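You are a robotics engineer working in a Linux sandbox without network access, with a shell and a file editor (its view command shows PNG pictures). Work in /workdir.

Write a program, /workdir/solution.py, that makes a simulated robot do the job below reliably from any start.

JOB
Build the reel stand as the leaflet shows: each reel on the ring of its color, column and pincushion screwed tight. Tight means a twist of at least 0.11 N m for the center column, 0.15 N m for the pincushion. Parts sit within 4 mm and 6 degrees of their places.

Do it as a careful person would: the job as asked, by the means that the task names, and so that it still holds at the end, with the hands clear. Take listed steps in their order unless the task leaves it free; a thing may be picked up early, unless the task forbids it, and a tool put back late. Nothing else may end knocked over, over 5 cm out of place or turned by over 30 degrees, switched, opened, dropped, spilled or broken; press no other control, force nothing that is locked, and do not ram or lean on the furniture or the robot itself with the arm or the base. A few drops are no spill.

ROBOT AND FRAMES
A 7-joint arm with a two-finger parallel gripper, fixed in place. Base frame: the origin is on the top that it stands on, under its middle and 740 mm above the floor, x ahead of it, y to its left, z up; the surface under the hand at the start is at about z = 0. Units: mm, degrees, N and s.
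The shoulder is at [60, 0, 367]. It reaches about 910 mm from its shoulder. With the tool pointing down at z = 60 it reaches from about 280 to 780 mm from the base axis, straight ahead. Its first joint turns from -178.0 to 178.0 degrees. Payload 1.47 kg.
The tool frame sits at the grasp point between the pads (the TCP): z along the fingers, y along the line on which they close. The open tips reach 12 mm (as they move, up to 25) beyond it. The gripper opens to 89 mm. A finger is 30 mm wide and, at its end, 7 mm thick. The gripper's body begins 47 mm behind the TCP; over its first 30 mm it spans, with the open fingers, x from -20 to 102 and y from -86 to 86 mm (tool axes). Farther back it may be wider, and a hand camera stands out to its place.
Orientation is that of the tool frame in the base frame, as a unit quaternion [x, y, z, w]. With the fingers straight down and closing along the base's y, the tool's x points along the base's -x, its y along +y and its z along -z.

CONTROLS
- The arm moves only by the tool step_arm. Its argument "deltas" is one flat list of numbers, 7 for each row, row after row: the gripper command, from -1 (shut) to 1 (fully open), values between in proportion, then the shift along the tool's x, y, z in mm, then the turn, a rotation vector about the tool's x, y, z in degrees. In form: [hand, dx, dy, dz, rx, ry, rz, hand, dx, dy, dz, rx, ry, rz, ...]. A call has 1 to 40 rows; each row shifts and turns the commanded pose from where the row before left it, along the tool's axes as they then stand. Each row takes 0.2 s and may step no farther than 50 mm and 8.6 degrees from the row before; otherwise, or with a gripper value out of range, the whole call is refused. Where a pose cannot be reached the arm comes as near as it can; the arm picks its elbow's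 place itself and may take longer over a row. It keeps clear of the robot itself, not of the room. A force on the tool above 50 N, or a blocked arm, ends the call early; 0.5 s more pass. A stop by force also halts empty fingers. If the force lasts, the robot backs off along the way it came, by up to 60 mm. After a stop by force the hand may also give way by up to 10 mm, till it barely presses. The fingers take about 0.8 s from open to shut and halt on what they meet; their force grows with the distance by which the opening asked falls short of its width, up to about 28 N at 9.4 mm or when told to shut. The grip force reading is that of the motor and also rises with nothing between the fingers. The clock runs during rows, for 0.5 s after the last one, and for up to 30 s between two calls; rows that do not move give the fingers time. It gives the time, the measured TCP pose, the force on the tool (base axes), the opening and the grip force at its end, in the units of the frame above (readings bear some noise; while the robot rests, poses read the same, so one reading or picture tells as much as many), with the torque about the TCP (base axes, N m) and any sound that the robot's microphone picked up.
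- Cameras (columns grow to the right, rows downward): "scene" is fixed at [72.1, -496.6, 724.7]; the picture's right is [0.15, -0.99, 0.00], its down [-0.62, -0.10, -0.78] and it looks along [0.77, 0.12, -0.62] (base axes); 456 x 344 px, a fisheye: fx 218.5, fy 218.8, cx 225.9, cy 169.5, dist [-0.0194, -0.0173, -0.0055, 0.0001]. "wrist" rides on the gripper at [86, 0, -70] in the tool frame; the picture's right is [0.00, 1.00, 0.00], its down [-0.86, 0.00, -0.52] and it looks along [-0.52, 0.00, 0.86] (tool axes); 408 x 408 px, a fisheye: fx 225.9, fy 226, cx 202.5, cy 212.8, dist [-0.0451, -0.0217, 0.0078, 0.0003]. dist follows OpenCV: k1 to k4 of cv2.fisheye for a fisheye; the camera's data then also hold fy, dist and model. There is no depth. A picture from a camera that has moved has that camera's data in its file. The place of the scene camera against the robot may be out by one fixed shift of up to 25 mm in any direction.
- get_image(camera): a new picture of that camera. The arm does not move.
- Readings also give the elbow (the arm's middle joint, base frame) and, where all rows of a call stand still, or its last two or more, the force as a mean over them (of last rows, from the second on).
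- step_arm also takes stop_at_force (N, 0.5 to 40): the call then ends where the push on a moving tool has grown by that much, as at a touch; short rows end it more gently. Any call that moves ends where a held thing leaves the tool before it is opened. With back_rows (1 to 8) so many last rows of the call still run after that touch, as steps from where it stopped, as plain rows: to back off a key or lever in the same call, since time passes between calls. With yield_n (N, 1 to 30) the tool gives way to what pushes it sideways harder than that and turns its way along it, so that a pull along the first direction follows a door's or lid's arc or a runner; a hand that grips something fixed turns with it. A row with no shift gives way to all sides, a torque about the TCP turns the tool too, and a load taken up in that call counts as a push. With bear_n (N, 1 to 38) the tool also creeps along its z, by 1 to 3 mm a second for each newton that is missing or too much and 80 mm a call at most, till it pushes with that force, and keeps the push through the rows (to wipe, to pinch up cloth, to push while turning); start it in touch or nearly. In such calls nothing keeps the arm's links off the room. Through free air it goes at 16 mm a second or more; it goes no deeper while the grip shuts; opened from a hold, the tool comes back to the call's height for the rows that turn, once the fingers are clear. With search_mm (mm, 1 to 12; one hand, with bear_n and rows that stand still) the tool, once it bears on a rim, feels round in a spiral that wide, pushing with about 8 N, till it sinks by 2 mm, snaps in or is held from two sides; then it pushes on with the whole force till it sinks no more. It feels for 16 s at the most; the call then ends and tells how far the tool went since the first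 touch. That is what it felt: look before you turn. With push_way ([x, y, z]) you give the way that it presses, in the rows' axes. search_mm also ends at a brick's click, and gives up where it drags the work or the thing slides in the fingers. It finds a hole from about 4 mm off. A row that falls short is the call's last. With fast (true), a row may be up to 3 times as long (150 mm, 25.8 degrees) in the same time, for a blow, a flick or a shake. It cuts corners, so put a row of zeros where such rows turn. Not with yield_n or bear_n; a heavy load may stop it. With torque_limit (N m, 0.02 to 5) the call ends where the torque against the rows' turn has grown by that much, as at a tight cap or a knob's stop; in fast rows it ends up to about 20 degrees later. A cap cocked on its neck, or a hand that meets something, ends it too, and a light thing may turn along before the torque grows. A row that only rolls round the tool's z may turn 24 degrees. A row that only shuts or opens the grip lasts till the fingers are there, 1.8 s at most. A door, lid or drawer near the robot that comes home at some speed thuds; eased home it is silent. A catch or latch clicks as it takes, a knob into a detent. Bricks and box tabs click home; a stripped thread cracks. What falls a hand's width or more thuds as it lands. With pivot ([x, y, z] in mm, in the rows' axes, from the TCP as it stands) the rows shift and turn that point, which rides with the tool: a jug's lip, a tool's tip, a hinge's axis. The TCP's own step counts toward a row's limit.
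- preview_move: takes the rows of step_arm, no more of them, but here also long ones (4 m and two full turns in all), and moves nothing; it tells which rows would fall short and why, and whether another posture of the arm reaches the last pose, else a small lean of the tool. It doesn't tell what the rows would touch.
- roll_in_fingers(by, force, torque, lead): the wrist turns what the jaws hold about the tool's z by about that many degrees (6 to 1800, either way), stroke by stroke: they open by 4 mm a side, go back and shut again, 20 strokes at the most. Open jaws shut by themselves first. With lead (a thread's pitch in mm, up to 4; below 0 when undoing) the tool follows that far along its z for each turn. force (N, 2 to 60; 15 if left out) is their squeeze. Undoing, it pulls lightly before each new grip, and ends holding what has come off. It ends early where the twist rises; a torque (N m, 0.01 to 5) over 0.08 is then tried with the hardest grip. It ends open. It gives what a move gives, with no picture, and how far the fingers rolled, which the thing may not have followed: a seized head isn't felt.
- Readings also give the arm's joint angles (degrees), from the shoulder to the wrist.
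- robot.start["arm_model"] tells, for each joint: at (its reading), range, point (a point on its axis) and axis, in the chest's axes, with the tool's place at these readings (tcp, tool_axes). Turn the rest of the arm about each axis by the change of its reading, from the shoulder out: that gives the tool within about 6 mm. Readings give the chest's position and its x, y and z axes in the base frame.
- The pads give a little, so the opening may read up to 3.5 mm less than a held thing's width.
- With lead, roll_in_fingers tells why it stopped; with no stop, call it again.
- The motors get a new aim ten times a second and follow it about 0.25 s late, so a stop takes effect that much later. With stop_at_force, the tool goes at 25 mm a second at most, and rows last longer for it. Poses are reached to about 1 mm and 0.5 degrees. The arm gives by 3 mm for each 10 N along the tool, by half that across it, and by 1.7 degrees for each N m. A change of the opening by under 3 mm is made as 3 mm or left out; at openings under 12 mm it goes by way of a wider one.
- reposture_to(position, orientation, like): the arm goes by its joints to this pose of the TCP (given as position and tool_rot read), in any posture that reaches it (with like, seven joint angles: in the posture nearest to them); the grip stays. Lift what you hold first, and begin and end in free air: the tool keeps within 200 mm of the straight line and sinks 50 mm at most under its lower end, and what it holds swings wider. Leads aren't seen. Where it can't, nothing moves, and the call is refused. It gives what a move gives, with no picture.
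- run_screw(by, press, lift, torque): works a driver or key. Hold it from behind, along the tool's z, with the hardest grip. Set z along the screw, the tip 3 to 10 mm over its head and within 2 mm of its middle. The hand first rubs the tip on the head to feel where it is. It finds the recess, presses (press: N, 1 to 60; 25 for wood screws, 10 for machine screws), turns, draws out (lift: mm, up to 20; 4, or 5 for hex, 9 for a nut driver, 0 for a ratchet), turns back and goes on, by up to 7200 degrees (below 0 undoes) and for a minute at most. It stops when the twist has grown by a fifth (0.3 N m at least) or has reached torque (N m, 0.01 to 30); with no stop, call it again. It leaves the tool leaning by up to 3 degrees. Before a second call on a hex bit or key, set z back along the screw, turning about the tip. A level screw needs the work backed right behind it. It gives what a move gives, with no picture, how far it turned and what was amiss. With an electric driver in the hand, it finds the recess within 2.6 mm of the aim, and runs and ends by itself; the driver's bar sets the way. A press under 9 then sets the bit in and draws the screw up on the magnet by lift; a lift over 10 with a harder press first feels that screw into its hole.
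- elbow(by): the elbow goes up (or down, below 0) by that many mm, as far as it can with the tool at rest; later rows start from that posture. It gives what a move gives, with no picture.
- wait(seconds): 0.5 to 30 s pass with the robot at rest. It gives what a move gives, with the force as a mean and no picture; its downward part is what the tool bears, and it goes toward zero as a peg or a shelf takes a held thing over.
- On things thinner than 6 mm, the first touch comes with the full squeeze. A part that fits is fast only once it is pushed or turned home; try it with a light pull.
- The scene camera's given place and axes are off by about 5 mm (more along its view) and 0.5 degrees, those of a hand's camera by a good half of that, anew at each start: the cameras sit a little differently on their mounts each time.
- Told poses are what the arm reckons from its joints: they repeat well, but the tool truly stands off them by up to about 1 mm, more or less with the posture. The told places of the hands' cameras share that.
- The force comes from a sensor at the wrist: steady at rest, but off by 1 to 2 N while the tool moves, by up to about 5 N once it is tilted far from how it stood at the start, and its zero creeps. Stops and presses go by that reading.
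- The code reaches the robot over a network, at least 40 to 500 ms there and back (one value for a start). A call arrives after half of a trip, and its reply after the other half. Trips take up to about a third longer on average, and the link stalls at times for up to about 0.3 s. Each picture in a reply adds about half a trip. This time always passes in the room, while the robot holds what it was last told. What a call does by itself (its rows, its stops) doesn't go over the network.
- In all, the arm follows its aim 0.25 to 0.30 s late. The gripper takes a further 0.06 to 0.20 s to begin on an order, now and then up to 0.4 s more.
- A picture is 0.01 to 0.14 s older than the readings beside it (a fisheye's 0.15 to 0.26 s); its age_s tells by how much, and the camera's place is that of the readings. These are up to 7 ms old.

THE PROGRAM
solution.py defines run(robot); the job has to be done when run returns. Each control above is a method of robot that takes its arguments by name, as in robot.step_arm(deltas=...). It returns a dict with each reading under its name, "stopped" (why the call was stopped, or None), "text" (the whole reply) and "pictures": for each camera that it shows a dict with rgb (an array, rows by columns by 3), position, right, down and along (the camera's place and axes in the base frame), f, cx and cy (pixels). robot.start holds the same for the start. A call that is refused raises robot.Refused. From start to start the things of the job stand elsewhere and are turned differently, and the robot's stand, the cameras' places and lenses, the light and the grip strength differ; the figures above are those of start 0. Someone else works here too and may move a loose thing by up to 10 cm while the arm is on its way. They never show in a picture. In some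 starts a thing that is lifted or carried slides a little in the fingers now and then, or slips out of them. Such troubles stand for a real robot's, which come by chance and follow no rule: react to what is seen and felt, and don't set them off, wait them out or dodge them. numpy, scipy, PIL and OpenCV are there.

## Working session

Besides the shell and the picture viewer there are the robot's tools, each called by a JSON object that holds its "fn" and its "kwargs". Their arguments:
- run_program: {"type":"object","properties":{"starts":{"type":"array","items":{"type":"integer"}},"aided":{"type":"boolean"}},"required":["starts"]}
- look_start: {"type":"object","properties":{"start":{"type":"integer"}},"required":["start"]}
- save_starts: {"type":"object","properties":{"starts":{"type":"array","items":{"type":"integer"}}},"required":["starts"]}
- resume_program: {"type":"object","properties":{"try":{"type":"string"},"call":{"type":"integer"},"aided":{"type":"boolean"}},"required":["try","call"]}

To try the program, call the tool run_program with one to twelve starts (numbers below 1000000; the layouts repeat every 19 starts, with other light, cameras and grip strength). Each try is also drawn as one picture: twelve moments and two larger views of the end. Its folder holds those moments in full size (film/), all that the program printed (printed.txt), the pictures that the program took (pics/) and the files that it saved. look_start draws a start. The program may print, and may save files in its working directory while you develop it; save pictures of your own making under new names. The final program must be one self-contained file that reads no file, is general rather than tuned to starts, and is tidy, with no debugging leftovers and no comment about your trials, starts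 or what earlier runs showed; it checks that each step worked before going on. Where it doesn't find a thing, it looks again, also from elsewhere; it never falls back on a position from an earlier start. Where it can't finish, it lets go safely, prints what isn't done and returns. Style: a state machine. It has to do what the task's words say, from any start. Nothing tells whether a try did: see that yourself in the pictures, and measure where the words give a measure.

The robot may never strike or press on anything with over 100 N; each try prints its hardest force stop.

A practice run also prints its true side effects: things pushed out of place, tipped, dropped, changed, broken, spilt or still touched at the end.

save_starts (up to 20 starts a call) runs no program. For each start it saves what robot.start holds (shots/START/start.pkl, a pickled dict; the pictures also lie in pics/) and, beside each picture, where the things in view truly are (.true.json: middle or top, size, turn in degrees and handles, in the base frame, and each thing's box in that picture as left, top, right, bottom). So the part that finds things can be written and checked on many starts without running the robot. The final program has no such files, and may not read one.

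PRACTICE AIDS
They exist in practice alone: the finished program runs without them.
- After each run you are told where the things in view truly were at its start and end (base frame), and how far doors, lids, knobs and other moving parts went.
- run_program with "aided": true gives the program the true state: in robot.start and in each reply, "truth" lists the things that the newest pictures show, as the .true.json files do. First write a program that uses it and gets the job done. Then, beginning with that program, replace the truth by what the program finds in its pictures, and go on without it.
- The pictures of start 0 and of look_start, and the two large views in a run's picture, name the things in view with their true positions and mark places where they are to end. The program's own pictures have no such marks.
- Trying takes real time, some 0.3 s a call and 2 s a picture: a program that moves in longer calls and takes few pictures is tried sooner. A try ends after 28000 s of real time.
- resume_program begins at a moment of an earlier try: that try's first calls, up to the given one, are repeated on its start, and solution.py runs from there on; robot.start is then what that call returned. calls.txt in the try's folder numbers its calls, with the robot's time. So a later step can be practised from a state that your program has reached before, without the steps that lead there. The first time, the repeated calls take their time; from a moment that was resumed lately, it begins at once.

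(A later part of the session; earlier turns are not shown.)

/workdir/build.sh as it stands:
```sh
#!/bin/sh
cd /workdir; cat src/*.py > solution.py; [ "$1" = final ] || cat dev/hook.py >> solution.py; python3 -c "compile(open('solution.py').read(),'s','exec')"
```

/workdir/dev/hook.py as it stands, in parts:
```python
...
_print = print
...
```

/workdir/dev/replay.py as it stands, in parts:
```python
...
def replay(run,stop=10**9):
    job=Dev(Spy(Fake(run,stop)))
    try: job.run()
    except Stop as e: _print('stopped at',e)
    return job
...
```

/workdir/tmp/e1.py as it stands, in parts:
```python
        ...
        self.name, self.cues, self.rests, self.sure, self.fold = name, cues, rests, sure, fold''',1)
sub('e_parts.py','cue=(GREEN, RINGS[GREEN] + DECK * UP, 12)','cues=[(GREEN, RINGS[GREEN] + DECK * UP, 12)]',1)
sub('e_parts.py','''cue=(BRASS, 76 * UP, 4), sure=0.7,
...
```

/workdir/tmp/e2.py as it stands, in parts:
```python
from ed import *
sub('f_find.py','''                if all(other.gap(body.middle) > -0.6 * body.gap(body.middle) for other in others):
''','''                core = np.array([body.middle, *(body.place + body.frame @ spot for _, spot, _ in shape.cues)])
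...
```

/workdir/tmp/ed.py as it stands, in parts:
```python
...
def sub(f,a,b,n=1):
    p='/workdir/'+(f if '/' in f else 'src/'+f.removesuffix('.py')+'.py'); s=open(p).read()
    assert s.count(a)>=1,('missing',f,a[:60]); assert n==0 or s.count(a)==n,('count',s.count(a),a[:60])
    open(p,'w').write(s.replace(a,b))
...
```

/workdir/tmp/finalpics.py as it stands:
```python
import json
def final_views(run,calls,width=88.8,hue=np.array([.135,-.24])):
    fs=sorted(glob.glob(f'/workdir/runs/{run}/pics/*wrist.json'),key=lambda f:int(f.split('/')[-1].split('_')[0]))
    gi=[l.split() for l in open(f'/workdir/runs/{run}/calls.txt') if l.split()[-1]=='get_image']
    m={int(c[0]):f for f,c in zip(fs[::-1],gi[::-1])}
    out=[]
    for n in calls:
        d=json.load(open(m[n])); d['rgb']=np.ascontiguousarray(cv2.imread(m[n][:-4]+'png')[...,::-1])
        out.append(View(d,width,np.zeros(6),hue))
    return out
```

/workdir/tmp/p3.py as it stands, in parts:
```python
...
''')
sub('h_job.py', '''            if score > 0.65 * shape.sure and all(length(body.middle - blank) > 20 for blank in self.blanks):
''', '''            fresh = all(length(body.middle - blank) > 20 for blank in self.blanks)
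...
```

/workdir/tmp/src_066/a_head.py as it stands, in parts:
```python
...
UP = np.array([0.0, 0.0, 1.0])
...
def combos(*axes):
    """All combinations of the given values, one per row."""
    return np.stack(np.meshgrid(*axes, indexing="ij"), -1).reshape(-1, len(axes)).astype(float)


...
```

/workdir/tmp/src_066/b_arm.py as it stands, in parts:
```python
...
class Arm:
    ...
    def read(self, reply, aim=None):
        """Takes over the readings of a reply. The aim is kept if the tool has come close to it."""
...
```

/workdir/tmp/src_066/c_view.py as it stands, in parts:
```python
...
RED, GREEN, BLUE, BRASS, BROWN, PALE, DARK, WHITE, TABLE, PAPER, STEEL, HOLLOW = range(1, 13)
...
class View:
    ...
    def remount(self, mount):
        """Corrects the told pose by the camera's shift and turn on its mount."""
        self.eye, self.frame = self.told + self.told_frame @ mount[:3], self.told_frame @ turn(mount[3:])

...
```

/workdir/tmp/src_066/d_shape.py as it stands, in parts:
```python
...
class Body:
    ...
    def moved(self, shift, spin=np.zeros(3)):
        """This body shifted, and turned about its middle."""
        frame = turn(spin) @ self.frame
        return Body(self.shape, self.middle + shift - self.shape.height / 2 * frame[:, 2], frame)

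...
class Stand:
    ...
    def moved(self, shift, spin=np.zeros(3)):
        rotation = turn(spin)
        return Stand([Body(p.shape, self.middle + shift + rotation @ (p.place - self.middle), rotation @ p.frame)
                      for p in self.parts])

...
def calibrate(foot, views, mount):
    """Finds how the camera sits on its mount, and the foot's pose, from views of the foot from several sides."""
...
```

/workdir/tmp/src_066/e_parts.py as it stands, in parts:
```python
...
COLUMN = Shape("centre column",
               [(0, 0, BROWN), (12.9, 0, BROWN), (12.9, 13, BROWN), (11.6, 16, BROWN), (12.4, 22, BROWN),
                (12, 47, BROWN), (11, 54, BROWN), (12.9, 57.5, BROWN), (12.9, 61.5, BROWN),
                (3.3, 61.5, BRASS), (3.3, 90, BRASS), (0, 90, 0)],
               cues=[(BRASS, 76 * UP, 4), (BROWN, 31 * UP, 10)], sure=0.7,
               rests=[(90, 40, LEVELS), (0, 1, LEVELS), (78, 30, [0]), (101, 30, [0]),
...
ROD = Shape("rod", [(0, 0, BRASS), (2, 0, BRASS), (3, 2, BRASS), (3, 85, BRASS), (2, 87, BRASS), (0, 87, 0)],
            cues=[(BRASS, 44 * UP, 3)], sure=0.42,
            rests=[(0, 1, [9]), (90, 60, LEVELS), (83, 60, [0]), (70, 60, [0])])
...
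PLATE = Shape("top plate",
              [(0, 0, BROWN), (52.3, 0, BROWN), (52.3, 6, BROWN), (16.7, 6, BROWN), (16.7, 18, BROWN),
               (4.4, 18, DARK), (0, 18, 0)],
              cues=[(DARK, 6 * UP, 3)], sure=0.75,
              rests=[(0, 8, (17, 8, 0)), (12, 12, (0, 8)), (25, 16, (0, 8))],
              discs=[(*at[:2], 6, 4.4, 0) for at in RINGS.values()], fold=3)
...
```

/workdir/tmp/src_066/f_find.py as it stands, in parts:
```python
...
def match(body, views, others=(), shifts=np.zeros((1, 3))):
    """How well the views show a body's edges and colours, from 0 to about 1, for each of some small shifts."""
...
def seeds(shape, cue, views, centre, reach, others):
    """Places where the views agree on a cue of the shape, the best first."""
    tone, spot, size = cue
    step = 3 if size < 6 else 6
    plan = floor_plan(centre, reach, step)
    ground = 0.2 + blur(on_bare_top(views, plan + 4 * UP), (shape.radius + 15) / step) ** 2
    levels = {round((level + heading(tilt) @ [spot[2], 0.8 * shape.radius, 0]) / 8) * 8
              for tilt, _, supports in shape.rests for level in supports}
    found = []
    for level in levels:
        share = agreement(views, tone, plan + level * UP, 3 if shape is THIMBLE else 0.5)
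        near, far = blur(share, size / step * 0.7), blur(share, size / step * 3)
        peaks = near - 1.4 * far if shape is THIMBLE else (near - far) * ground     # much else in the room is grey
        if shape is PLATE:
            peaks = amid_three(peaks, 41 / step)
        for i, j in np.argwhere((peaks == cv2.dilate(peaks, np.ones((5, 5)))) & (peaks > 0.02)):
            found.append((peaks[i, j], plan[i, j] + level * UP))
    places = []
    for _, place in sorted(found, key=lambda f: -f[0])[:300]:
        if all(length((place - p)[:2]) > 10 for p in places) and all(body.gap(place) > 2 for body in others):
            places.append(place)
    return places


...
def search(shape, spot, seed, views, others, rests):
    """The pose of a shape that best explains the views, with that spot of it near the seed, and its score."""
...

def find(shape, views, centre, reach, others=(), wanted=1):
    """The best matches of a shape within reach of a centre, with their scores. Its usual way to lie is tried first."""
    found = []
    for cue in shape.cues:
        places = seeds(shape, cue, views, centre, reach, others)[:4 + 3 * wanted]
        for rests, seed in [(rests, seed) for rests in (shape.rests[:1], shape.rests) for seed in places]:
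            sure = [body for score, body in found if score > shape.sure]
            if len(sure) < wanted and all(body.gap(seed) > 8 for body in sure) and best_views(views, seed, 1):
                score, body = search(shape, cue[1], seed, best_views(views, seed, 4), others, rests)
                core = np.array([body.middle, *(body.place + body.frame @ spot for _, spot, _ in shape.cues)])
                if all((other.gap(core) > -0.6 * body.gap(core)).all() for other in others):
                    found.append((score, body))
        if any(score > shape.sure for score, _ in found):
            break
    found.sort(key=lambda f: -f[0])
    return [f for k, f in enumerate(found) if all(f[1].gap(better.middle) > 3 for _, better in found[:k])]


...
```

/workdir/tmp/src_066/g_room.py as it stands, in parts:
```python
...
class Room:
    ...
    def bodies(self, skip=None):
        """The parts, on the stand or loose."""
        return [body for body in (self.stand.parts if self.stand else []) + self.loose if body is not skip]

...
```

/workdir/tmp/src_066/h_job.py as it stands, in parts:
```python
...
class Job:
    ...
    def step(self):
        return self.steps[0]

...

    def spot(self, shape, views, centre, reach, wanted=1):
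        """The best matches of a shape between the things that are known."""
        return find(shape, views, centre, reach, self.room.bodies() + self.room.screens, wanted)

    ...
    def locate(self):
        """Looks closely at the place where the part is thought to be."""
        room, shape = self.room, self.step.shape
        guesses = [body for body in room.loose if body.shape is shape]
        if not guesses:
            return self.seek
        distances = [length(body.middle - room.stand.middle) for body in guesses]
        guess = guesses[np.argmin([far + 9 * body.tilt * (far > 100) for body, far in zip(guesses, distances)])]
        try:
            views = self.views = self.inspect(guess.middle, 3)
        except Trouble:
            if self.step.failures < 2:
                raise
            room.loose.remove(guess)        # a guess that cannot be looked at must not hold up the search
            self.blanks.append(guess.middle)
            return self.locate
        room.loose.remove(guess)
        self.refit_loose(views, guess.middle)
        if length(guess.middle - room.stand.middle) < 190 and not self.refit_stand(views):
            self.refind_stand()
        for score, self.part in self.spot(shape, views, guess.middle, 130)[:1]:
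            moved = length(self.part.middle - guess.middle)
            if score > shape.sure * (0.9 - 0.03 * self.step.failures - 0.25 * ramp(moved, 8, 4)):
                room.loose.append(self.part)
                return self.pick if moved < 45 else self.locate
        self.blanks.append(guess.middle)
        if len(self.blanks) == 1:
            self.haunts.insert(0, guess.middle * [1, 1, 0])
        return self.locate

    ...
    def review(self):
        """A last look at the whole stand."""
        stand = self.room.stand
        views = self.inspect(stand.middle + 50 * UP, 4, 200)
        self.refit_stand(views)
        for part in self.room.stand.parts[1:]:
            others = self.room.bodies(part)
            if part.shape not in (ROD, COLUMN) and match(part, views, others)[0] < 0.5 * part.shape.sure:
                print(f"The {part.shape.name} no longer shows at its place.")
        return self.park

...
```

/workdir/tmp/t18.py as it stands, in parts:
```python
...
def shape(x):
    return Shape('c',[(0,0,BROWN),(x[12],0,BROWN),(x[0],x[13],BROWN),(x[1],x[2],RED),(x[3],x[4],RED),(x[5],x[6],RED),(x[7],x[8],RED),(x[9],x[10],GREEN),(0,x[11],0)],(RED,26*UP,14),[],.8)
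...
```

```bash
cd /workdir/tmp && export OMP_NUM_THREADS=1 && cat > e3.py <<'EOF'
from ed import *
sub('e_parts.py','cues=[(DARK, 6 * UP, 3)], sure=0.75','cues=[(DARK, 6 * UP, 3), (DARK, 18 * UP, 3)], sure=0.75',1)
sub('f_find.py','''        if shape is PLATE:
            peaks = amid_three''','''        if cue is PLATE.cues[0]:            # the three holes for the rods
            peaks = amid_three''',1)
sub('f_find.py','''def find(shape, views, centre, reach, others=(), wanted=1):
    """The best matches of a shape within reach of a centre, with their scores. Its usual way to lie is tried first."""
''','''def find(shape, views, centre, reach, others=(), wanted=1, hints=()):
    """The best matches of a shape within reach of a centre, or near the poses that are given as hints, with their
    scores. Its usual way to lie is tried first."""
''',1)
sub('f_find.py','''        places = seeds(shape, cue, views, centre, reach, others)[:4 + 3 * wanted]
''','''        places = seeds(shape, cue, views, centre, reach, others)[:4 + 3 * wanted]
        places += [hint.place + hint.frame @ cue[1] for hint in hints]
''',1)
sub('h_job.py','''    def spot(self, shape, views, centre, reach, wanted=1):''','''    def spot(self, shape, views, centre, reach, wanted=1, hints=()):''',1)
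sub('h_job.py','self.room.bodies() + self.room.screens, wanted)','self.room.bodies() + self.room.screens, wanted, hints)',1)
sub('h_job.py','''        for score, self.part in self.spot(shape, views, guess.middle, 130)[:1]:
''','''        put_there = [guess] * bool(self.step.pickups)
        for score, self.part in self.spot(shape, views, guess.middle, 130, hints=put_there)[:1]:
''',1)
sub('h_job.py','''        for part in self.room.stand.parts[1:]:
            others = self.room.bodies(part)
            if part.shape not in (ROD, COLUMN) and match(part, views, others)[0] < 0.5 * part.shape.sure:
''','''        play = combos((-2, 0, 2), (-2, 0, 2), [0])
        for part in self.room.stand.parts[1:]:
            score = match(part, views, self.room.bodies(part), play).max()
            if part.shape not in (ROD, COLUMN) and score < 0.45 * part.shape.sure:
''',1)
EOF
python3 e3.py; cd ..; awk 'length>120{print FILENAME":"FNR": "$0}' src/*.py; grep -n "def spot\|def find\|\.spot(" dev/hook.py
cat > tmp/t129.py <<'EOF'
exec(open('/workdir/dev/replay.py').read()); exec(open('/workdir/tmp/finalpics.py').read())
import time
c=np.array([81,-325,9.])
allv=final_views('066_start1018',(802,805,809,812,816,819))
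s,b=search(PLATE,6*UP,c,allv[:3],[],PLATE.rests[:1])
m,b,err=calibrate(b,allv,np.zeros(6))
for v in allv: v.remount(m)
for views in (allv[:3],allv[3:]):
    for k in (dict(),dict(hints=[b.moved([3,-4,0])])):
        t0=time.time()
        _print('find',[(round(s,2),x.middle.round().tolist(),round(x.tilt)) for s,x in find(PLATE,views,c,130,**k)[:3]],round(time.time()-t0))
    t0=time.time()
    _print('wide',[(round(s,2),x.middle.round().tolist(),round(x.tilt)) for s,x in find(PLATE,views,c+[60,50,0],300,(),2)[:3]],round(time.time()-t0))
for calls in ((822,825,829),(836,839,842)):
    views=final_views('066_start1018',calls)
    for v in views: v.remount(m)
    cc=np.array([190,-120,0.]) if calls[0]==822 else np.array([520,190,0.])
    t0=time.time()
    _print('none',[(round(s,2),x.middle.round().tolist(),round(x.tilt)) for s,x in find(PLATE,views,cc,300,(),2)[:3]],round(time.time()-t0))
EOF
python3 tmp/t129.py
```

```text
91:def find(shape, *a, **k):
find [(np.float64(0.88), [81.0, -325.0, 9.0], 0), (np.float64(0.28), [145.0, -188.0, 37.0], 23), (np.float64(0.26), [108.0, -206.0, 31.0], 25)] 9
find [(np.float64(0.88), [81.0, -325.0, 9.0], 0), (np.float64(0.26), [123.0, -195.0, 17.0], 0), (np.float64(0.12), [167.0, -265.0, 9.0], 0)] 4
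wide [(np.float64(0.88), [81.0, -325.0, 9.0], 0), (np.float64(0.44), [256.0, -65.0, 30.0], 17), (np.float64(0.4), [265.0, -26.0, 30.0], 31)] 6
find [(np.float64(0.89), [81.0, -325.0, 9.0], 0), (np.float64(0.04), [130.0, -460.0, 26.0], 0), (np.float64(0.03), [152.0, -458.0, 9.0], 0)] 1
find [(np.float64(0.89), [81.0, -325.0, 9.0], 0), (np.float64(0.04), [130.0, -460.0, 26.0], 0), (np.float64(0.03), [152.0, -458.0, 9.0], 0)] 1
wide [(np.float64(0.89), [81.0, -325.0, 9.0], 0), (np.float64(0.45), [186.0, -151.0, 9.0], 0), (np.float64(0.43), [177.0, -174.0, 38.0], 23)] 17
none [(np.float64(0.85), [82.0, -322.0, 9.0], 0), (np.float64(0.47), [362.0, 28.0, 17.0], 0), (np.float64(0.41), [158.0, -17.0, 38.0], 28)] 19
none [(np.float64(0.46), [647.0, 407.0, 29.0], 25), (np.float64(0.44), [294.0, -47.0, 28.0], 19), (np.float64(0.42), [295.0, -13.0, 41.0], 33)] 19
```

```bash
cd /workdir && ./build.sh && echo "DROPS = dict(steps=['centre column', 'top plate'], n=2, cap=300, fit=True)" >> solution.py && tail -3 solution.py
```

```text
        self.left -= 1; LOG('## DROP', self.step.name, p[:2].round(), 'after', self.step.failures, 'failures', self.robot.n - self.since, 'calls'); self.since = self.robot.n; self.step.failures = 0; room.failed = []
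        raise Trouble('dropped on purpose')
DROPS = dict(steps=['centre column', 'top plate'], n=2, cap=300, fit=True)
```

{"fn": "run_program", "kwargs": {"starts": [239,222,224,225,226,227], "aided": true}}

```text
start 239: the program ran to its end; ended at 1199 s after 757 calls; force stops 0; side effects: none; picture: runs/067_start239/film.png
truly, at the start (base frame, mm): brass rod middle [594.0, 198.0, 52.0], turned 45.0 degrees; cotton reel middle [511.0, 185.0, 31.0], turned 62.0 degrees; brass rod middle [559.0, 162.0, 52.0], turned 45.0 degrees; cotton reel middle [681.0, 168.0, 19.0], turned -108.0 degrees; brass rod middle [523.0, 127.0, 52.0], turned 45.0 degrees; cotton reel middle [469.0, 266.0, 26.0], turned 178.0 degrees; top plate middle [180.0, -173.0, 26.0], turned -127.0 degrees; thimble middle [153.0, -89.0, 19.0], turned 53.0 degrees; center column middle [215.0, -265.0, 21.0], turned 172.0 degrees; pincushion middle [214.0, -54.0, 31.0], turned 53.0 degrees; stand foot middle [361.0, 35.0, 21.0], turned -135.0 degrees; reel board middle [530.0, 191.0, 16.0], turned -135.0 degrees
truly, at the end (base frame, mm): cotton reel middle [511.0, 185.0, 31.0], turned 62.0 degrees; cotton reel middle [681.0, 168.0, 19.0], turned -108.0 degrees; brass rod middle [523.0, 127.0, 52.0], turned 45.0 degrees; cotton reel middle [469.0, 266.0, 26.0], turned 178.0 degrees; top plate middle [359.0, 35.0, 95.0], turned -15.0 degrees; thimble middle [153.0, -89.0, 19.0], turned 53.0 degrees; center column middle [360.0, 35.0, 71.0], turned -156.0 degrees; pincushion middle [214.0, -54.0, 31.0], turned 53.0 degrees; stand foot middle [360.0, 35.0, 21.0], turned -135.0 degrees; reel board middle [530.0, 191.0, 16.0], turned -135.0 degrees; top parts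 board middle [207.0, -137.0, 9.0], turned -127.0 degrees; small neck band middle [706.0, 139.0, 2.0], its own corners [[625.0, 108.0, 1.0], [671.0, 60.0, 1.0], [674.0, 59.0, 2.0], [626.0, 106.0, 3.0]], 55% lying open
The reel stand is built.

start 222: the program ran to its end; ended at 1108 s after 594 calls; force stops 0; side effects: none; picture: runs/067_start222/film.png
truly, at the start (base frame, mm): brass rod middle [660.0, -330.0, 52.0], turned 0.0 degrees; brass rod middle [610.0, -330.0, 52.0], turned 0.0 degrees; brass rod middle [560.0, -330.0, 52.0], turned 0.0 degrees; cotton reel middle [725.0, -255.0, 23.0], turned 148.0 degrees; top plate middle [101.0, -282.0, 26.0], turned -172.0 degrees; thimble middle [140.0, -203.0, 19.0], turned 8.0 degrees; center column middle [209.0, -357.0, 21.0], turned 176.0 degrees; pincushion middle [208.0, -221.0, 31.0], turned 8.0 degrees; stand leaflet middle [122.0, -523.0, 133.0], turned -177.0 degrees; top parts board middle [145.0, -275.0, 9.0], turned -172.0 degrees; stand foot middle [380.0, -280.0, 21.0], turned -180.0 degrees; small parts board middle [100.0, -490.0, 775.0], turned 180.0 degrees
truly, at the end (base frame, mm): brass rod middle [660.0, -330.0, 52.0], turned 0.0 degrees; cotton reel middle [651.0, -189.0, 23.0], turned 113.0 degrees; brass rod middle [610.0, -330.0, 52.0], turned 0.0 degrees; cotton reel middle [486.0, -224.0, 17.0], turned 90.0 degrees; brass rod middle [560.0, -330.0, 52.0], turned 0.0 degrees; cotton reel middle [725.0, -255.0, 23.0], turned 148.0 degrees; top plate middle [380.0, -280.0, 95.0], turned -60.0 degrees; thimble middle [140.0, -203.0, 19.0], turned 8.0 degrees; center column middle [380.0, -280.0, 71.0], turned -43.0 degrees; pincushion middle [208.0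, -221.0, 31.0], turned 8.0 degrees; stand foot middle [380.0, -280.0, 21.0], turned -180.0 degrees; top parts board middle [145.0, -275.0, 9.0], turned -172.0 degrees; stand leaflet middle [122.0, -523.0, 133.0], turned -177.0 degrees; reel board middle [610.0, -290.0, 16.0], turned 180.0 degrees; small neck band middle [697.0, -450.0, 2.0], its own corners [[618.0, -415.0, 1.0], [617.0, -481.0, 1.0], [618.0, -484.0, 2.0], [618.0, -418.0, 3.0]], 56% lying open
The reel stand is built.

start 224: the program ran to its end; ended at 906 s after 514 calls; force stops 0; side effects: none; picture: runs/067_start224/film.png
truly, at the start (base frame, mm): brass rod middle [330.0, 560.0, 52.0], turned 90.0 degrees; cotton reel middle [182.0, 650.0, 23.0], turned 127.0 degrees; brass rod middle [330.0, 510.0, 52.0], turned 90.0 degrees; cotton reel middle [345.0, 380.0, 17.0], turned 18.0 degrees; brass rod middle [330.0, 460.0, 52.0], turned 90.0 degrees; cotton reel middle [196.0, 491.0, 27.0], turned 125.0 degrees; top plate middle [288.0, -4.0, 26.0], turned -93.0 degrees; thimble middle [219.0, 50.0, 19.0], turned 87.0 degrees; center column middle [307.0, 180.0, 15.0], turned -68.0 degrees; pincushion middle [250.0, 113.0, 31.0], turned 87.0 degrees; reel board middle [290.0, 510.0, 16.0], turned -90.0 degrees; stand foot middle [280.0, 280.0, 21.0], turned -90.0 degrees; small neck band middle [450.0, 597.0, 2.0], its own corners [[415.0, 518.0, 1.0], [481.0, 517.0, 1.0], [484.0, 518.0, 2.0], [418.0, 518.0, 3.0]], 56% lying open
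truly, at the end (base frame, mm): brass rod middle [330.0, 560.0, 52.0], turned 90.0 degrees; cotton reel middle [182.0, 650.0, 23.0], turned 127.0 degrees; brass rod middle [330.0, 510.0, 52.0], turned 90.0 degrees; cotton reel middle [345.0, 380.0, 17.0], turned 17.0 degrees; brass rod middle [330.0, 460.0, 52.0], turned 90.0 degrees; cotton reel middle [196.0, 491.0, 27.0], turned 125.0 degrees; top plate middle [280.0, 280.0, 95.0], turned -90.0 degrees; thimble middle [219.0, 50.0, 19.0], turned 87.0 degrees; center column middle [280.0, 279.0, 71.0], turned 50.0 degrees; pincushion middle [250.0, 113.0, 31.0], turned 87.0 degrees; stand foot middle [280.0, 279.0, 21.0], turned -90.0 degrees; top parts board middle [291.0, 41.0, 9.0], turned -93.0 degrees; stand leaflet middle [539.0, 42.0, 133.0], turned -83.0 degrees; reel board middle [290.0, 510.0, 16.0], turned -90.0 degrees
The reel stand is built.

start 225: the program ran to its end; ended at 1259 s after 653 calls; force stops 0; side effects: none; picture: runs/067_start225/film.png
truly, at the start (base frame, mm): brass rod middle [330.0, 560.0, 52.0], turned 90.0 degrees; cotton reel middle [232.0, 499.0, 31.0], turned 123.0 degrees; brass rod middle [330.0, 510.0, 52.0], turned 90.0 degrees; cotton reel middle [210.0, 386.0, 17.0], turned 172.0 degrees; brass rod middle [330.0, 460.0, 52.0], turned 90.0 degrees; cotton reel middle [257.0, 640.0, 23.0], turned 167.0 degrees; top plate middle [293.0, -3.0, 26.0], turned -88.0 degrees; thimble middle [220.0, 45.0, 19.0], turned 92.0 degrees; center column middle [377.0, -7.0, 21.0], turned -148.0 degrees; pincushion middle [245.0, 111.0, 31.0], turned 92.0 degrees; reel board middle [290.0, 510.0, 16.0], turned -90.0 degrees; stand foot middle [280.0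, 280.0, 21.0], turned -90.0 degrees
truly, at the end (base frame, mm): brass rod middle [330.0, 560.0, 52.0], turned 90.0 degrees; cotton reel middle [232.0, 499.0, 31.0], turned 123.0 degrees; brass rod middle [330.0, 510.0, 52.0], turned 90.0 degrees; cotton reel middle [210.0, 386.0, 17.0], turned 172.0 degrees; brass rod middle [331.0, 458.0, 52.0], turned 89.0 degrees; cotton reel middle [257.0, 640.0, 23.0], turned 167.0 degrees; top plate middle [280.0, 280.0, 95.0], turned -90.0 degrees; thimble middle [219.0, 45.0, 19.0], turned 92.0 degrees; center column middle [280.0, 279.0, 71.0], turned -92.0 degrees; pincushion middle [245.0, 111.0, 31.0], turned 92.0 degrees; stand foot middle [280.0, 279.0, 21.0], turned -90.0 degrees; reel board middle [290.0, 510.0, 16.0], turned -90.0 degrees; top parts board middle [292.0, 42.0, 9.0], turned -88.0 degrees; stand leaflet middle [567.0, 49.0, 133.0], turned -91.0 degrees; small neck band middle [450.0, 597.0, 2.0], its own corners [[415.0, 518.0, 1.0], [481.0, 517.0, 1.0], [484.0, 518.0, 2.0], [418.0, 518.0, 3.0]], 56% lying open
The reel stand is built.

start 226: the program ran to its end; ended at 2218 s after 837 calls; force stops 0; side effects: none; picture: runs/067_start226/film.png
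truly, at the start (base frame, mm): brass rod middle [637.0, 141.0, 52.0], turned 36.0 degrees; cotton reel middle [541.0, 191.0, 31.0], turned 71.0 degrees; brass rod middle [597.0, 111.0, 52.0], turned 36.0 degrees; cotton reel middle [691.0, 173.0, 27.0], turned 65.0 degrees; brass rod middle [557.0, 82.0, 52.0], turned 36.0 degrees; cotton reel middle [530.0, 266.0, 23.0], turned 151.0 degrees; top plate middle [196.0, -206.0, 26.0], turned -145.0 degrees; thimble middle [196.0, -119.0, 19.0], turned 35.0 degrees; center column middle [294.0, -239.0, 21.0], turned 30.0 degrees; pincushion middle [264.0, -103.0, 31.0], turned 35.0 degrees; stand foot middle [396.0, 0.0, 21.0], turned -135.0 degrees; stand leaflet middle [397.0, -378.0, 133.0], turned -132.0 degrees; reel board middle [573.0, 143.0, 16.0], turned -144.0 degrees; top parts board middle [233.0, -180.0, 9.0], turned -145.0 degrees; small neck band middle [741.0, 104.0, 2.0], its own corners [[660.0, 73.0, 1.0], [706.0, 25.0, 1.0], [709.0, 24.0, 2.0], [661.0, 70.0, 3.0]], 56% lying open
truly, at the end (base frame, mm): brass rod middle [637.0, 141.0, 52.0], turned 36.0 degrees; cotton reel middle [534.0, 197.0, 31.0], turned 75.0 degrees; brass rod middle [597.0, 111.0, 52.0], turned 41.0 degrees; cotton reel middle [691.0, 173.0, 27.0], turned 65.0 degrees; brass rod middle [557.0, 82.0, 52.0], turned 36.0 degrees; cotton reel middle [530.0, 266.0, 23.0], turned 151.0 degrees; top plate middle [583.0, 189.0, 32.0], turned 177.0 degrees; thimble middle [196.0, -119.0, 19.0], turned 35.0 degrees; center column middle [396.0, 0.0, 71.0], turned -16.0 degrees; pincushion middle [264.0, -103.0, 31.0], turned 35.0 degrees; stand foot middle [396.0, 0.0, 21.0], turned -135.0 degrees; top parts board middle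 [233.0, -180.0, 9.0], turned -145.0 degrees; reel board middle [573.0, 143.0, 16.0], turned -144.0 degrees; stand leaflet middle [397.0, -378.0, 133.0], turned -132.0 degrees
The reel stand is built.

start 227: the program ran to its end; ended at 1041 s after 614 calls; force stops 0; side effects: none; picture: runs/067_start227/film.png
truly, at the start (base frame, mm): brass rod middle [678.0, -332.0, 52.0], turned 6.0 degrees; cotton reel middle [621.0, -226.0, 31.0], turned -75.0 degrees; brass rod middle [629.0, -337.0, 52.0], turned 6.0 degrees; cotton reel middle [511.0, -336.0, 23.0], turned -88.0 degrees; brass rod middle [579.0, -342.0, 52.0], turned 6.0 degrees; cotton reel middle [708.0, -278.0, 31.0], turned -140.0 degrees; top plate middle [94.0, -315.0, 26.0], turned -176.0 degrees; center column middle [183.0, -367.0, 21.0], turned 4.0 degrees; pincushion middle [206.0, -263.0, 31.0], turned 4.0 degrees; stand foot middle [380.0, -280.0, 21.0], turned 180.0 degrees; reel board middle [625.0, -297.0, 16.0], turned -174.0 degrees; small neck band middle [697.0, -450.0, 2.0], its own corners [[618.0, -415.0, 1.0], [617.0, -481.0, 1.0], [618.0, -484.0, 2.0], [618.0, -418.0, 3.0]], 56% lying open
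truly, at the end (base frame, mm): brass rod middle [678.0, -332.0, 52.0], turned 6.0 degrees; cotton reel middle [621.0, -226.0, 31.0], turned -75.0 degrees; brass rod middle [629.0, -337.0, 52.0], turned 6.0 degrees; cotton reel middle [511.0, -336.0, 23.0], turned -88.0 degrees; brass rod middle [579.0, -342.0, 52.0], turned 6.0 degrees; cotton reel middle [708.0, -278.0, 31.0], turned -140.0 degrees; top plate middle [379.0, -280.0, 95.0], turned -60.0 degrees; thimble middle [139.0, -240.0, 19.0], turned 4.0 degrees; center column middle [379.0, -280.0, 71.0], turned 56.0 degrees; pincushion middle [206.0, -263.0, 31.0], turned 4.0 degrees; stand foot middle [379.0, -280.0, 21.0], turned 180.0 degrees; reel board middle [625.0, -297.0, 16.0], turned -174.0 degrees; top parts board middle [139.0, -312.0, 9.0], turned -176.0 degrees; small neck band middle [697.0, -450.0, 2.0], its own corners [[618.0, -415.0, 1.0], [617.0, -481.0, 1.0], [618.0, -484.0, 2.0], [618.0, -418.0, 3.0]], 56% lying open
The reel stand is built.
```

```bash
cd /workdir; python3 dev/d.py 067 300; tail -60 runs/067_start226/log.txt | cut -c1-220
```

```text
222 centre column 119 not at its place|@352,-251,71 t0/0|L0P0
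222 top plate 466 not at its place|@300,-235,29 t24/24|L0P0
224 centre column 158 @274,533,53 t0/0|L0P0
224 top plate 373 @314,376,39 t6/5|L0P0
225 centre column 155 @440,164,13 t90/90|L89P2|@58,519,13 t90/90|L45P1|@80,361,45 t0/0|L0P0
225 top plate 543 not at its place|@228,370,40 t6/6|L0P0
226 centre column 160 not at its place|@312,106,13 t91/90|L90P2|@417,341,13 t90/90|L45P1|@316,281,45 t0/0|L0P0
226 top plate (521, 836) it is not to be seen|@585,187,32 t18/150|the fingers met something above it|@585,190,33 t23/150|the fingers missed it|FAIL top plate truth [([583.0, 189.0, 32.0], 150)]
227 centre column 155 @495,-262,13 t90/90|L90P2|@620,-80,12 t90/90|L45P1|@461,20,45 t0/0|L0P0
227 top plate 502 not at its place|@464,-200,26 t0/17|L0P0
239 centre column 158 not at its place|@431,7,71 t0/0|L0P0
239 top plate 478 @374,-106,17 t0/6|L0P0
{'centre column': '6/6', 'top plate': '5/6'}
   match refit_loose blue reel 0.57
   find top plate [(0.48, [585, 187, 32], 18), (0.4, [481, 67, 31], 31), (0.4, [614, 167, 9], 0)]
[722 1766s] pick top plate
  part [585.4 187.3  32.4] T[ 2.4 -0.7  0.4] tilt 18/150
   match pick top plate 0.49
   stop step_arm stopped in row 9: the force on the tool changed by as much as was aske [592.9 198.9  74.8] [-0.8  0.4  1.9] [0.03, -0.17, 0.05] 48.70
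## top plate: the fingers met something above it
[731 1815s] recover top plate
  letgo  [ 24.  50.  -0.  84. -11.  61. -37.]
[735 1821s] begin_step top plate
[735 1821s] locate top plate
   match refit_loose rod 0.54
   match refit_loose green reel 0.88
   match refit_loose rod 0.63
   match refit_loose rod 0.64
   match refit_loose blue reel 0.62
   find top plate [(0.45, [585, 190, 33], 23), (0.38, [498, 54, 30], 32), (0.28, [613, 165, 9], 0)]
[748 1842s] pick top plate
  part [584.7 189.5  33.3] T[0.7 1.5 1.3] tilt 23/150
   match pick top plate 0.36
   stop step_arm stopped in row 11: the force on the tool changed by as much as was ask [596.2 182.1  65. ] [-1.2 -0.4  1.6] [0.0, -0.2, -0.04] 48.70
## top plate: the fingers missed it
[762 1897s] recover top plate
  letgo  [ 9. 52.  5. 84. 14. 61. 48.]
[766 1903s] begin_step top plate
[766 1903s] locate top plate
   match refit_loose rod 0.67
   match refit_loose green reel 0.84
   match refit_loose rod 0.63
   match refit_loose rod 0.65
   match refit_loose blue reel 0.70
   find top plate [(0.39, [466, 49, 38], 26), (0.32, [467, 68, 9], 0), (0.27, [711, 316, 32], 25)]
[779 1925s] locate top plate
[779 1925s] seek top plate
   find top plate [(0.51, [586, 190, 32], 24), (0.5, [371, 422, 28], 11), (0.46, [425, 500, 19], 10)]
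[788 1966s] locate top plate
   find top plate [(0.19, [271, 446, 40], 23), (0.17, [248, 466, 17], 0), (0.14, [327, 559, 17], 0)]
[797 2010s] locate top plate
[797 2010s] seek top plate
   find top plate [(0.5, [585, 188, 34], 26), (0.45, [503, 56, 40], 30), (0.27, [611, 169, 9], 0)]
[806 2046s] locate top plate
   match refit_loose red reel 0.40
   find red reel [(0.37, [539, 185, 30], 63), (0.27, [300, -95, 22], 77), (0.24, [326, -83, 49], 0)]
   match refit_loose rod 0.69
   match refit_loose rod 0.56
   match refit_loose rod 0.68
  stand [ 0.2 -0. ] 0.10 m 0.98 True T[ 0.1  0.4 -0.4] tilt 0/0
   find top plate [(0.38, [587, 144, 9], 0), (0.22, [540, 75, 42], 26), (0.21, [537, 180, 9], 0)]
[815 2092s] locate top plate
[815 2092s] seek top plate
   find top plate [(0.46, [394, -32, 39], 22), (0.42, [-8, -294, 17], 0), (0.39, [74, 9, 26], 0)]
[825 2138s] locate top plate
   match refit_loose pincushion 0.88
  stand [-0.1 -0. ] -0.00 m 1.00 True T[-0.   0.4 -0.4] tilt 0/0
   find top plate [(0.17, [447, 99, 17], 0), (0.16, [348, -91, 30], 27), (0.12, [476, 85, 41], 18)]
[836 2185s] locate top plate
## FAIL top plate truth [([583.0, 189.0, 32.0], 150)]
[836 2185s] park 
## The reel stand is built.
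cpu 892
```

```bash
cd /workdir && cat src/a_head.py src/b_arm.py
```

```text
"""Builds the reel stand with a 7-joint arm and its wrist camera.

The program is a state machine (class Job). Each round it looks at the stand, takes the first
step of the leaflet that is not done, finds and fetches that part, fits it, and checks the result.
Parts are found by fitting their outlines to pictures from several sides.
Units are mm, degrees, N and N m; the table top is z = 0.
"""
from contextlib import suppress
from functools import partial

import cv2
import numpy as np
from scipy.optimize import least_squares
from scipy.spatial.transform import Rotation

UP = np.array([0.0, 0.0, 1.0])
CAMERA = np.array([86.0, 0.0, -70.0])       # wrist camera in the tool frame
CAMERA_FRAME = np.array([[0, 1, 0], [-0.857, 0, -0.515], [-0.515, 0, 0.857]]).T
SIGHT = np.array([-0.47, 0.0, 0.883])       # its clearest line of sight, tool frame
SHOULDER = np.array([60.0, 0.0, 367.0])
FOLDED = 176.0                              # the elbow is not bent further than this
OPEN = 88.8                                 # widest opening of the fingers
CRUISE = 105.0                              # hand and load travel above this height
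HIGH = 285.0                                # above all that stands on the table


class Trouble(Exception):
    """A step did not work out and may be tried again."""


# ---------------------------------------------------------------- geometry

def length(v):
    return np.linalg.norm(v, axis=-1)


def unit(v):
    v = np.asarray(v, float)
    return v / (length(v)[..., None] + 1e-12)


def heading(degrees):
    a = np.radians(degrees)
    return np.stack([np.cos(a), np.sin(a), 0 * a], -1)


def bearing(v):
    return np.degrees(np.arctan2(v[..., 1], v[..., 0]))


def angle(a, b):
    return np.degrees(np.arccos(np.clip((unit(a) * unit(b)).sum(-1), -1, 1)))


def turn(vector):
    """Rotation matrix of a rotation vector in degrees."""
    return Rotation.from_rotvec(vector, degrees=True).as_matrix()


def turn_between(a, b):
    """Rotation vector, in the axes of a, that takes frame a to frame b."""
    return Rotation.from_matrix(np.swapaxes(a, -1, -2) @ b).as_rotvec(degrees=True)


def tipped(axis):
    """The least rotation that takes the vertical to this axis."""
    return turn(unit(np.cross(UP, axis) + [1e-9, 0, 0]) * angle(UP, axis)[..., None])


def tool_frame(yaw, lean):
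    """Fingers down with the camera toward yaw, then leaned so that the camera rises."""
    return turn(np.multiply.outer(yaw, UP)) @ np.diag([1.0, -1, -1]) @ turn(np.multiply.outer(lean, [0, 1.0, 0]))


def combos(*axes):
    """All combinations of the given values, one per row."""
    return np.stack(np.meshgrid(*axes, indexing="ij"), -1).reshape(-1, len(axes)).astype(float)


def tip_reach(opening):
    """How far the finger tips reach beyond the TCP."""
    return np.sqrt(55.0 ** 2 - (35.5 - (OPEN - opening) / 2) ** 2) - 30.0


def hand_blocks(opening):
    """The hand as boxes in the tool frame: low and high corner of each, the fingers first."""
    half, tip = opening / 2, tip_reach(opening)
    blocks = []
    for side in (-1, 1):
        for x, inner, outer, back, front in ((15, half, half + 7, tip - 14, tip),
                                             (15, half, half + 12, tip - 39, tip - 14),
                                             (14, half + 1, half + 27, tip - 60, tip - 39),
                                             (19, 20, max(half + 42, 62), -90, tip - 60)):
            blocks.append(((-x, min(side * inner, side * outer), back), (x, max(side * inner, side * outer), front)))
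    return np.array(blocks + [((-20, -50, -77), (20, 50, -47)), ((-38, -54, -190), (38, 54, -72)),
                              ((66, -20, -100), (104, 20, -58)), ((38, -9, -180), (96, 9, -100)),
                              ((-76, -24, -140), (-38, 24, -85))], float)


def block_points(block, spacing):
    """Points on the faces of a box."""
    points = combos(*(np.linspace(a, b, int((b - a) / spacing) + 2) for a, b in block.T))
    return points[((points == block[0]) | (points == block[1])).any(1)]


# ---------------------------------------------------------------- the arm

class Chain:
    """Kinematics of the arm, for many poses at once."""

    def __init__(self, model):
        points = np.array([*model["point"], model["tcp"]], float)
        axes, tool = unit(model["axis"]), np.array(model["tool_axes"], float).T
        for j, reading in enumerate(model["at"]):
            back = turn(-reading * axes[j])
            points[j + 1:] = (points[j + 1:] - points[j]) @ back.T + points[j]
            axes[j + 1:], tool = axes[j + 1:] @ back.T, back @ tool
        self.points, self.axes = points + SHOULDER * UP, axes
        self.tool = Rotation.from_matrix(tool).as_matrix()
        self.low, self.high = np.array(model["range"], float).T + np.outer([1, -1], [8, 8, 8, 0, 8, 8, 8])

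    def forward(self, joints):
        """Joint points (the TCP last), joint axes and tool frame."""
        frame, points, axes = np.eye(3)[None], [np.tile(self.points[0], (len(joints), 1))], []
        for j, axis in enumerate(self.axes):
            frame = frame @ turn(joints[:, j, None] * axis)
            axes.append(frame @ axis)
            points.append(points[-1] + frame @ (self.points[j + 1] - self.points[j]))
        return np.stack(points, 1), np.stack(axes, 1), frame @ self.tool

    def step_toward(self, joints, places, frames, weights, free, drift=0.0):
        """One step of the free joints toward the poses. Weights tell how much a miss counts: along x, y and z,
        about them, and in the fold of the elbow. Returns the new joint angles and the misses."""
        points, axes, reached = self.forward(joints)
        fold = np.minimum(FOLDED - joints[:, 3:4], 0)
        spin = turn_between(np.eye(3), frames @ reached.swapaxes(1, 2))
        miss = np.hstack([places - points[:, 7], spin, fold]) * weights
        slope = np.concatenate([np.radians(np.cross(axes, points[:, 7:] - points[:, :7])), axes,
                                (fold[..., None] < 0) * np.eye(7)[:, 3:4]], 2) * np.outer(free, weights)
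        drift = (2 - joints) * drift
        rest = miss - (drift[:, None] @ slope)[:, 0]
        damped = slope.swapaxes(1, 2) @ slope + 1e-3 * np.eye(7)
        step = drift + (slope @ np.linalg.solve(damped, rest[..., None]))[..., 0]
        return np.clip(joints + step / np.maximum(1, abs(step).max(1, keepdims=True) / 20), self.low, self.high), miss

    def inverse(self, places, frames, joints=None):
        """Joint angles near the given ones, or else with the elbow up, and whether they reach the poses.
        Where the elbow would fold too far, it swings out to the side."""
        fresh = joints is None
        if fresh:
            joints = np.tile([0.0, 15, 0, 125, 0, 40, 0], (len(places), 1))
            joints[:, 0] = bearing(places - 250 * frames[:, :, 2] - SHOULDER)
            joints[:, 6] = (joints[:, 0] - bearing(frames[:, :, 1]) + 90) % 360 - 180
        for remaining in range(28 if fresh else 14, 0, -1):
            drift = np.array([0, 0, 0.3, 0, 0.1, 0, 0]) * (fresh and remaining > 6)
            joints, miss = self.step_toward(joints, places, frames, [0.2, 0.2, 0.2, 1, 1, 1, 0.5], np.ones(7), drift)
        return joints, (length(miss[:, :6]) < 0.3) & (joints[:, 3] < FOLDED + 3.5)

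    def raised(self, joints, height):
        """These postures with the tool lifted to a height. It may tilt for that, but the wrist never flips over."""
        points, _, frames = self.forward(joints)
        places = np.maximum(points[:, 7], [-np.inf, -np.inf, height])
        for _ in range(8):
            joints = self.step_toward(joints, places, frames, [0.6, 0.6, 2, 1, 1, 1, 6], [1, 1, 0, 1, 0, 1, 0])[0]
        return joints


class Arm:
    """Moves the tool, and keeps track of the commanded pose that the rows build on."""

    def __init__(self, robot):
        self.robot, self.chain, self.hand = robot, Chain(robot.start["arm_model"]), 1.0
        self.read(robot.start)

    def read(self, reply, aim=None):
        """Takes over the readings of a reply. The aim is kept if the tool has come close to it."""
        self.place, self.frame = np.array(reply["position"], float), Rotation.from_quat(reply["tool_rot"]).as_matrix()
        self.joints, self.width = np.array(reply["joint angles"], float), reply["width"]
        self.force, self.twist = np.array(reply["contact_force"], float), self.frame[:, 2] @ reply["wrist_torque"]
        self.stopped, self.aim = reply["stopped"], (self.place, self.frame)
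        if aim is not None and not self.stopped and self.near(*aim):
            self.aim = (aim[0] + 0.3 * (self.place - aim[0]), aim[1] @ turn(0.3 * turn_between(aim[1], self.frame)))

    def near(self, place, frame):
        return length(place - self.place) < 2.5 and length(turn_between(frame, self.frame)) < 1.5

    def follow(self, poses, step=35.0, swing=8.0, **options):
        """Runs straight from pose to pose; true if nothing stopped the tool."""
        rows, (place, frame) = [], self.aim
        for goal, goal_frame in poses:
            spin = turn_between(frame, goal_frame)
            count = int(max(length(goal - place) / step, length(spin) / swing)) + 1
            shift = (goal - place) / count
            for _ in range(count):
                row = [self.hand, *(shift @ frame), *(spin / count)]
                place, frame = place + shift, frame @ turn(spin / count)
                rows.append((row, (place, frame)))
        for first in range(0, len(rows), 40):
            batch = rows[first:first + 40]
            self.read(self.robot.step_arm(deltas=[float(x) for row, _ in batch for x in row], **options), batch[-1][1])
            if self.stopped or length(self.place - batch[-1][1][0]) > 25:
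                return False
        return True

    def move(self, place, frame=None, step=35.0):
        """A straight move through free air."""
        frame = self.aim[1] if frame is None else frame
        for _ in range(3):
            self.follow([(place, frame)], step)
            if self.stopped:
                raise Trouble(f"the arm was stopped ({self.stopped})")
            if self.near(place, frame):
                return
        raise Trouble("the arm does not reach its goal")

    def rise(self, height, step=35.0):
        """Goes straight up to a height, or as near to it as the joints allow."""
        if height > self.place[2] + 2:
            self.follow([(self.aim[0] + (height - self.place[2]) * UP, self.aim[1])], step)
            if self.stopped:
                raise Trouble(f"the arm was stopped ({self.stopped})")

    def feel(self, place, force=3.0, step=2.0, frame=None):
        """A slow straight move that ends at a touch; true if it touched."""
        return not self.follow([(place, self.aim[1] if frame is None else frame)], step, stop_at_force=force)

    def swing(self, postures):
        """Goes from posture to posture with all joints turning evenly. Where it is blocked, it goes back one leg."""
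        for posture in postures:
            before = self.joints
            self.take(posture)
            if reason := self.stopped:
                if "left the tool" not in reason:
                    self.take(before)
                raise Trouble(f"the arm was stopped ({reason})")

    def take(self, posture):
        """Goes to a posture by the joints or, where the robot's own body forbids that, along a straight line."""
        points, _, frames = self.chain.forward(posture[None])
        place, frame = points[0, 7], frames[0]
        orientation = Rotation.from_matrix(frame).as_quat().tolist()
        with suppress(self.robot.Refused):
            reply = self.robot.reposture_to(position=place.tolist(), orientation=orientation, like=posture.tolist())
            self.read(reply, (place, frame))
            if "robot's body" not in (self.stopped or ""):
                return
        start = self.aim
        self.follow([(place, frame)])
        if self.stopped or abs(self.joints - posture)[:4].max() > 20:
            self.follow([start])
            raise Trouble("the arm finds no way there")

    def rest(self, rows=1):
        """Stands still for some rows."""
        self.read(self.robot.step_arm(deltas=[self.hand, 0, 0, 0, 0, 0, 0] * rows), self.aim)

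    def grip(self, opening):
        self.hand = float(np.clip(2 * opening / OPEN - 1, -1, 1))
        self.rest(1)
        self.rest(2)
```

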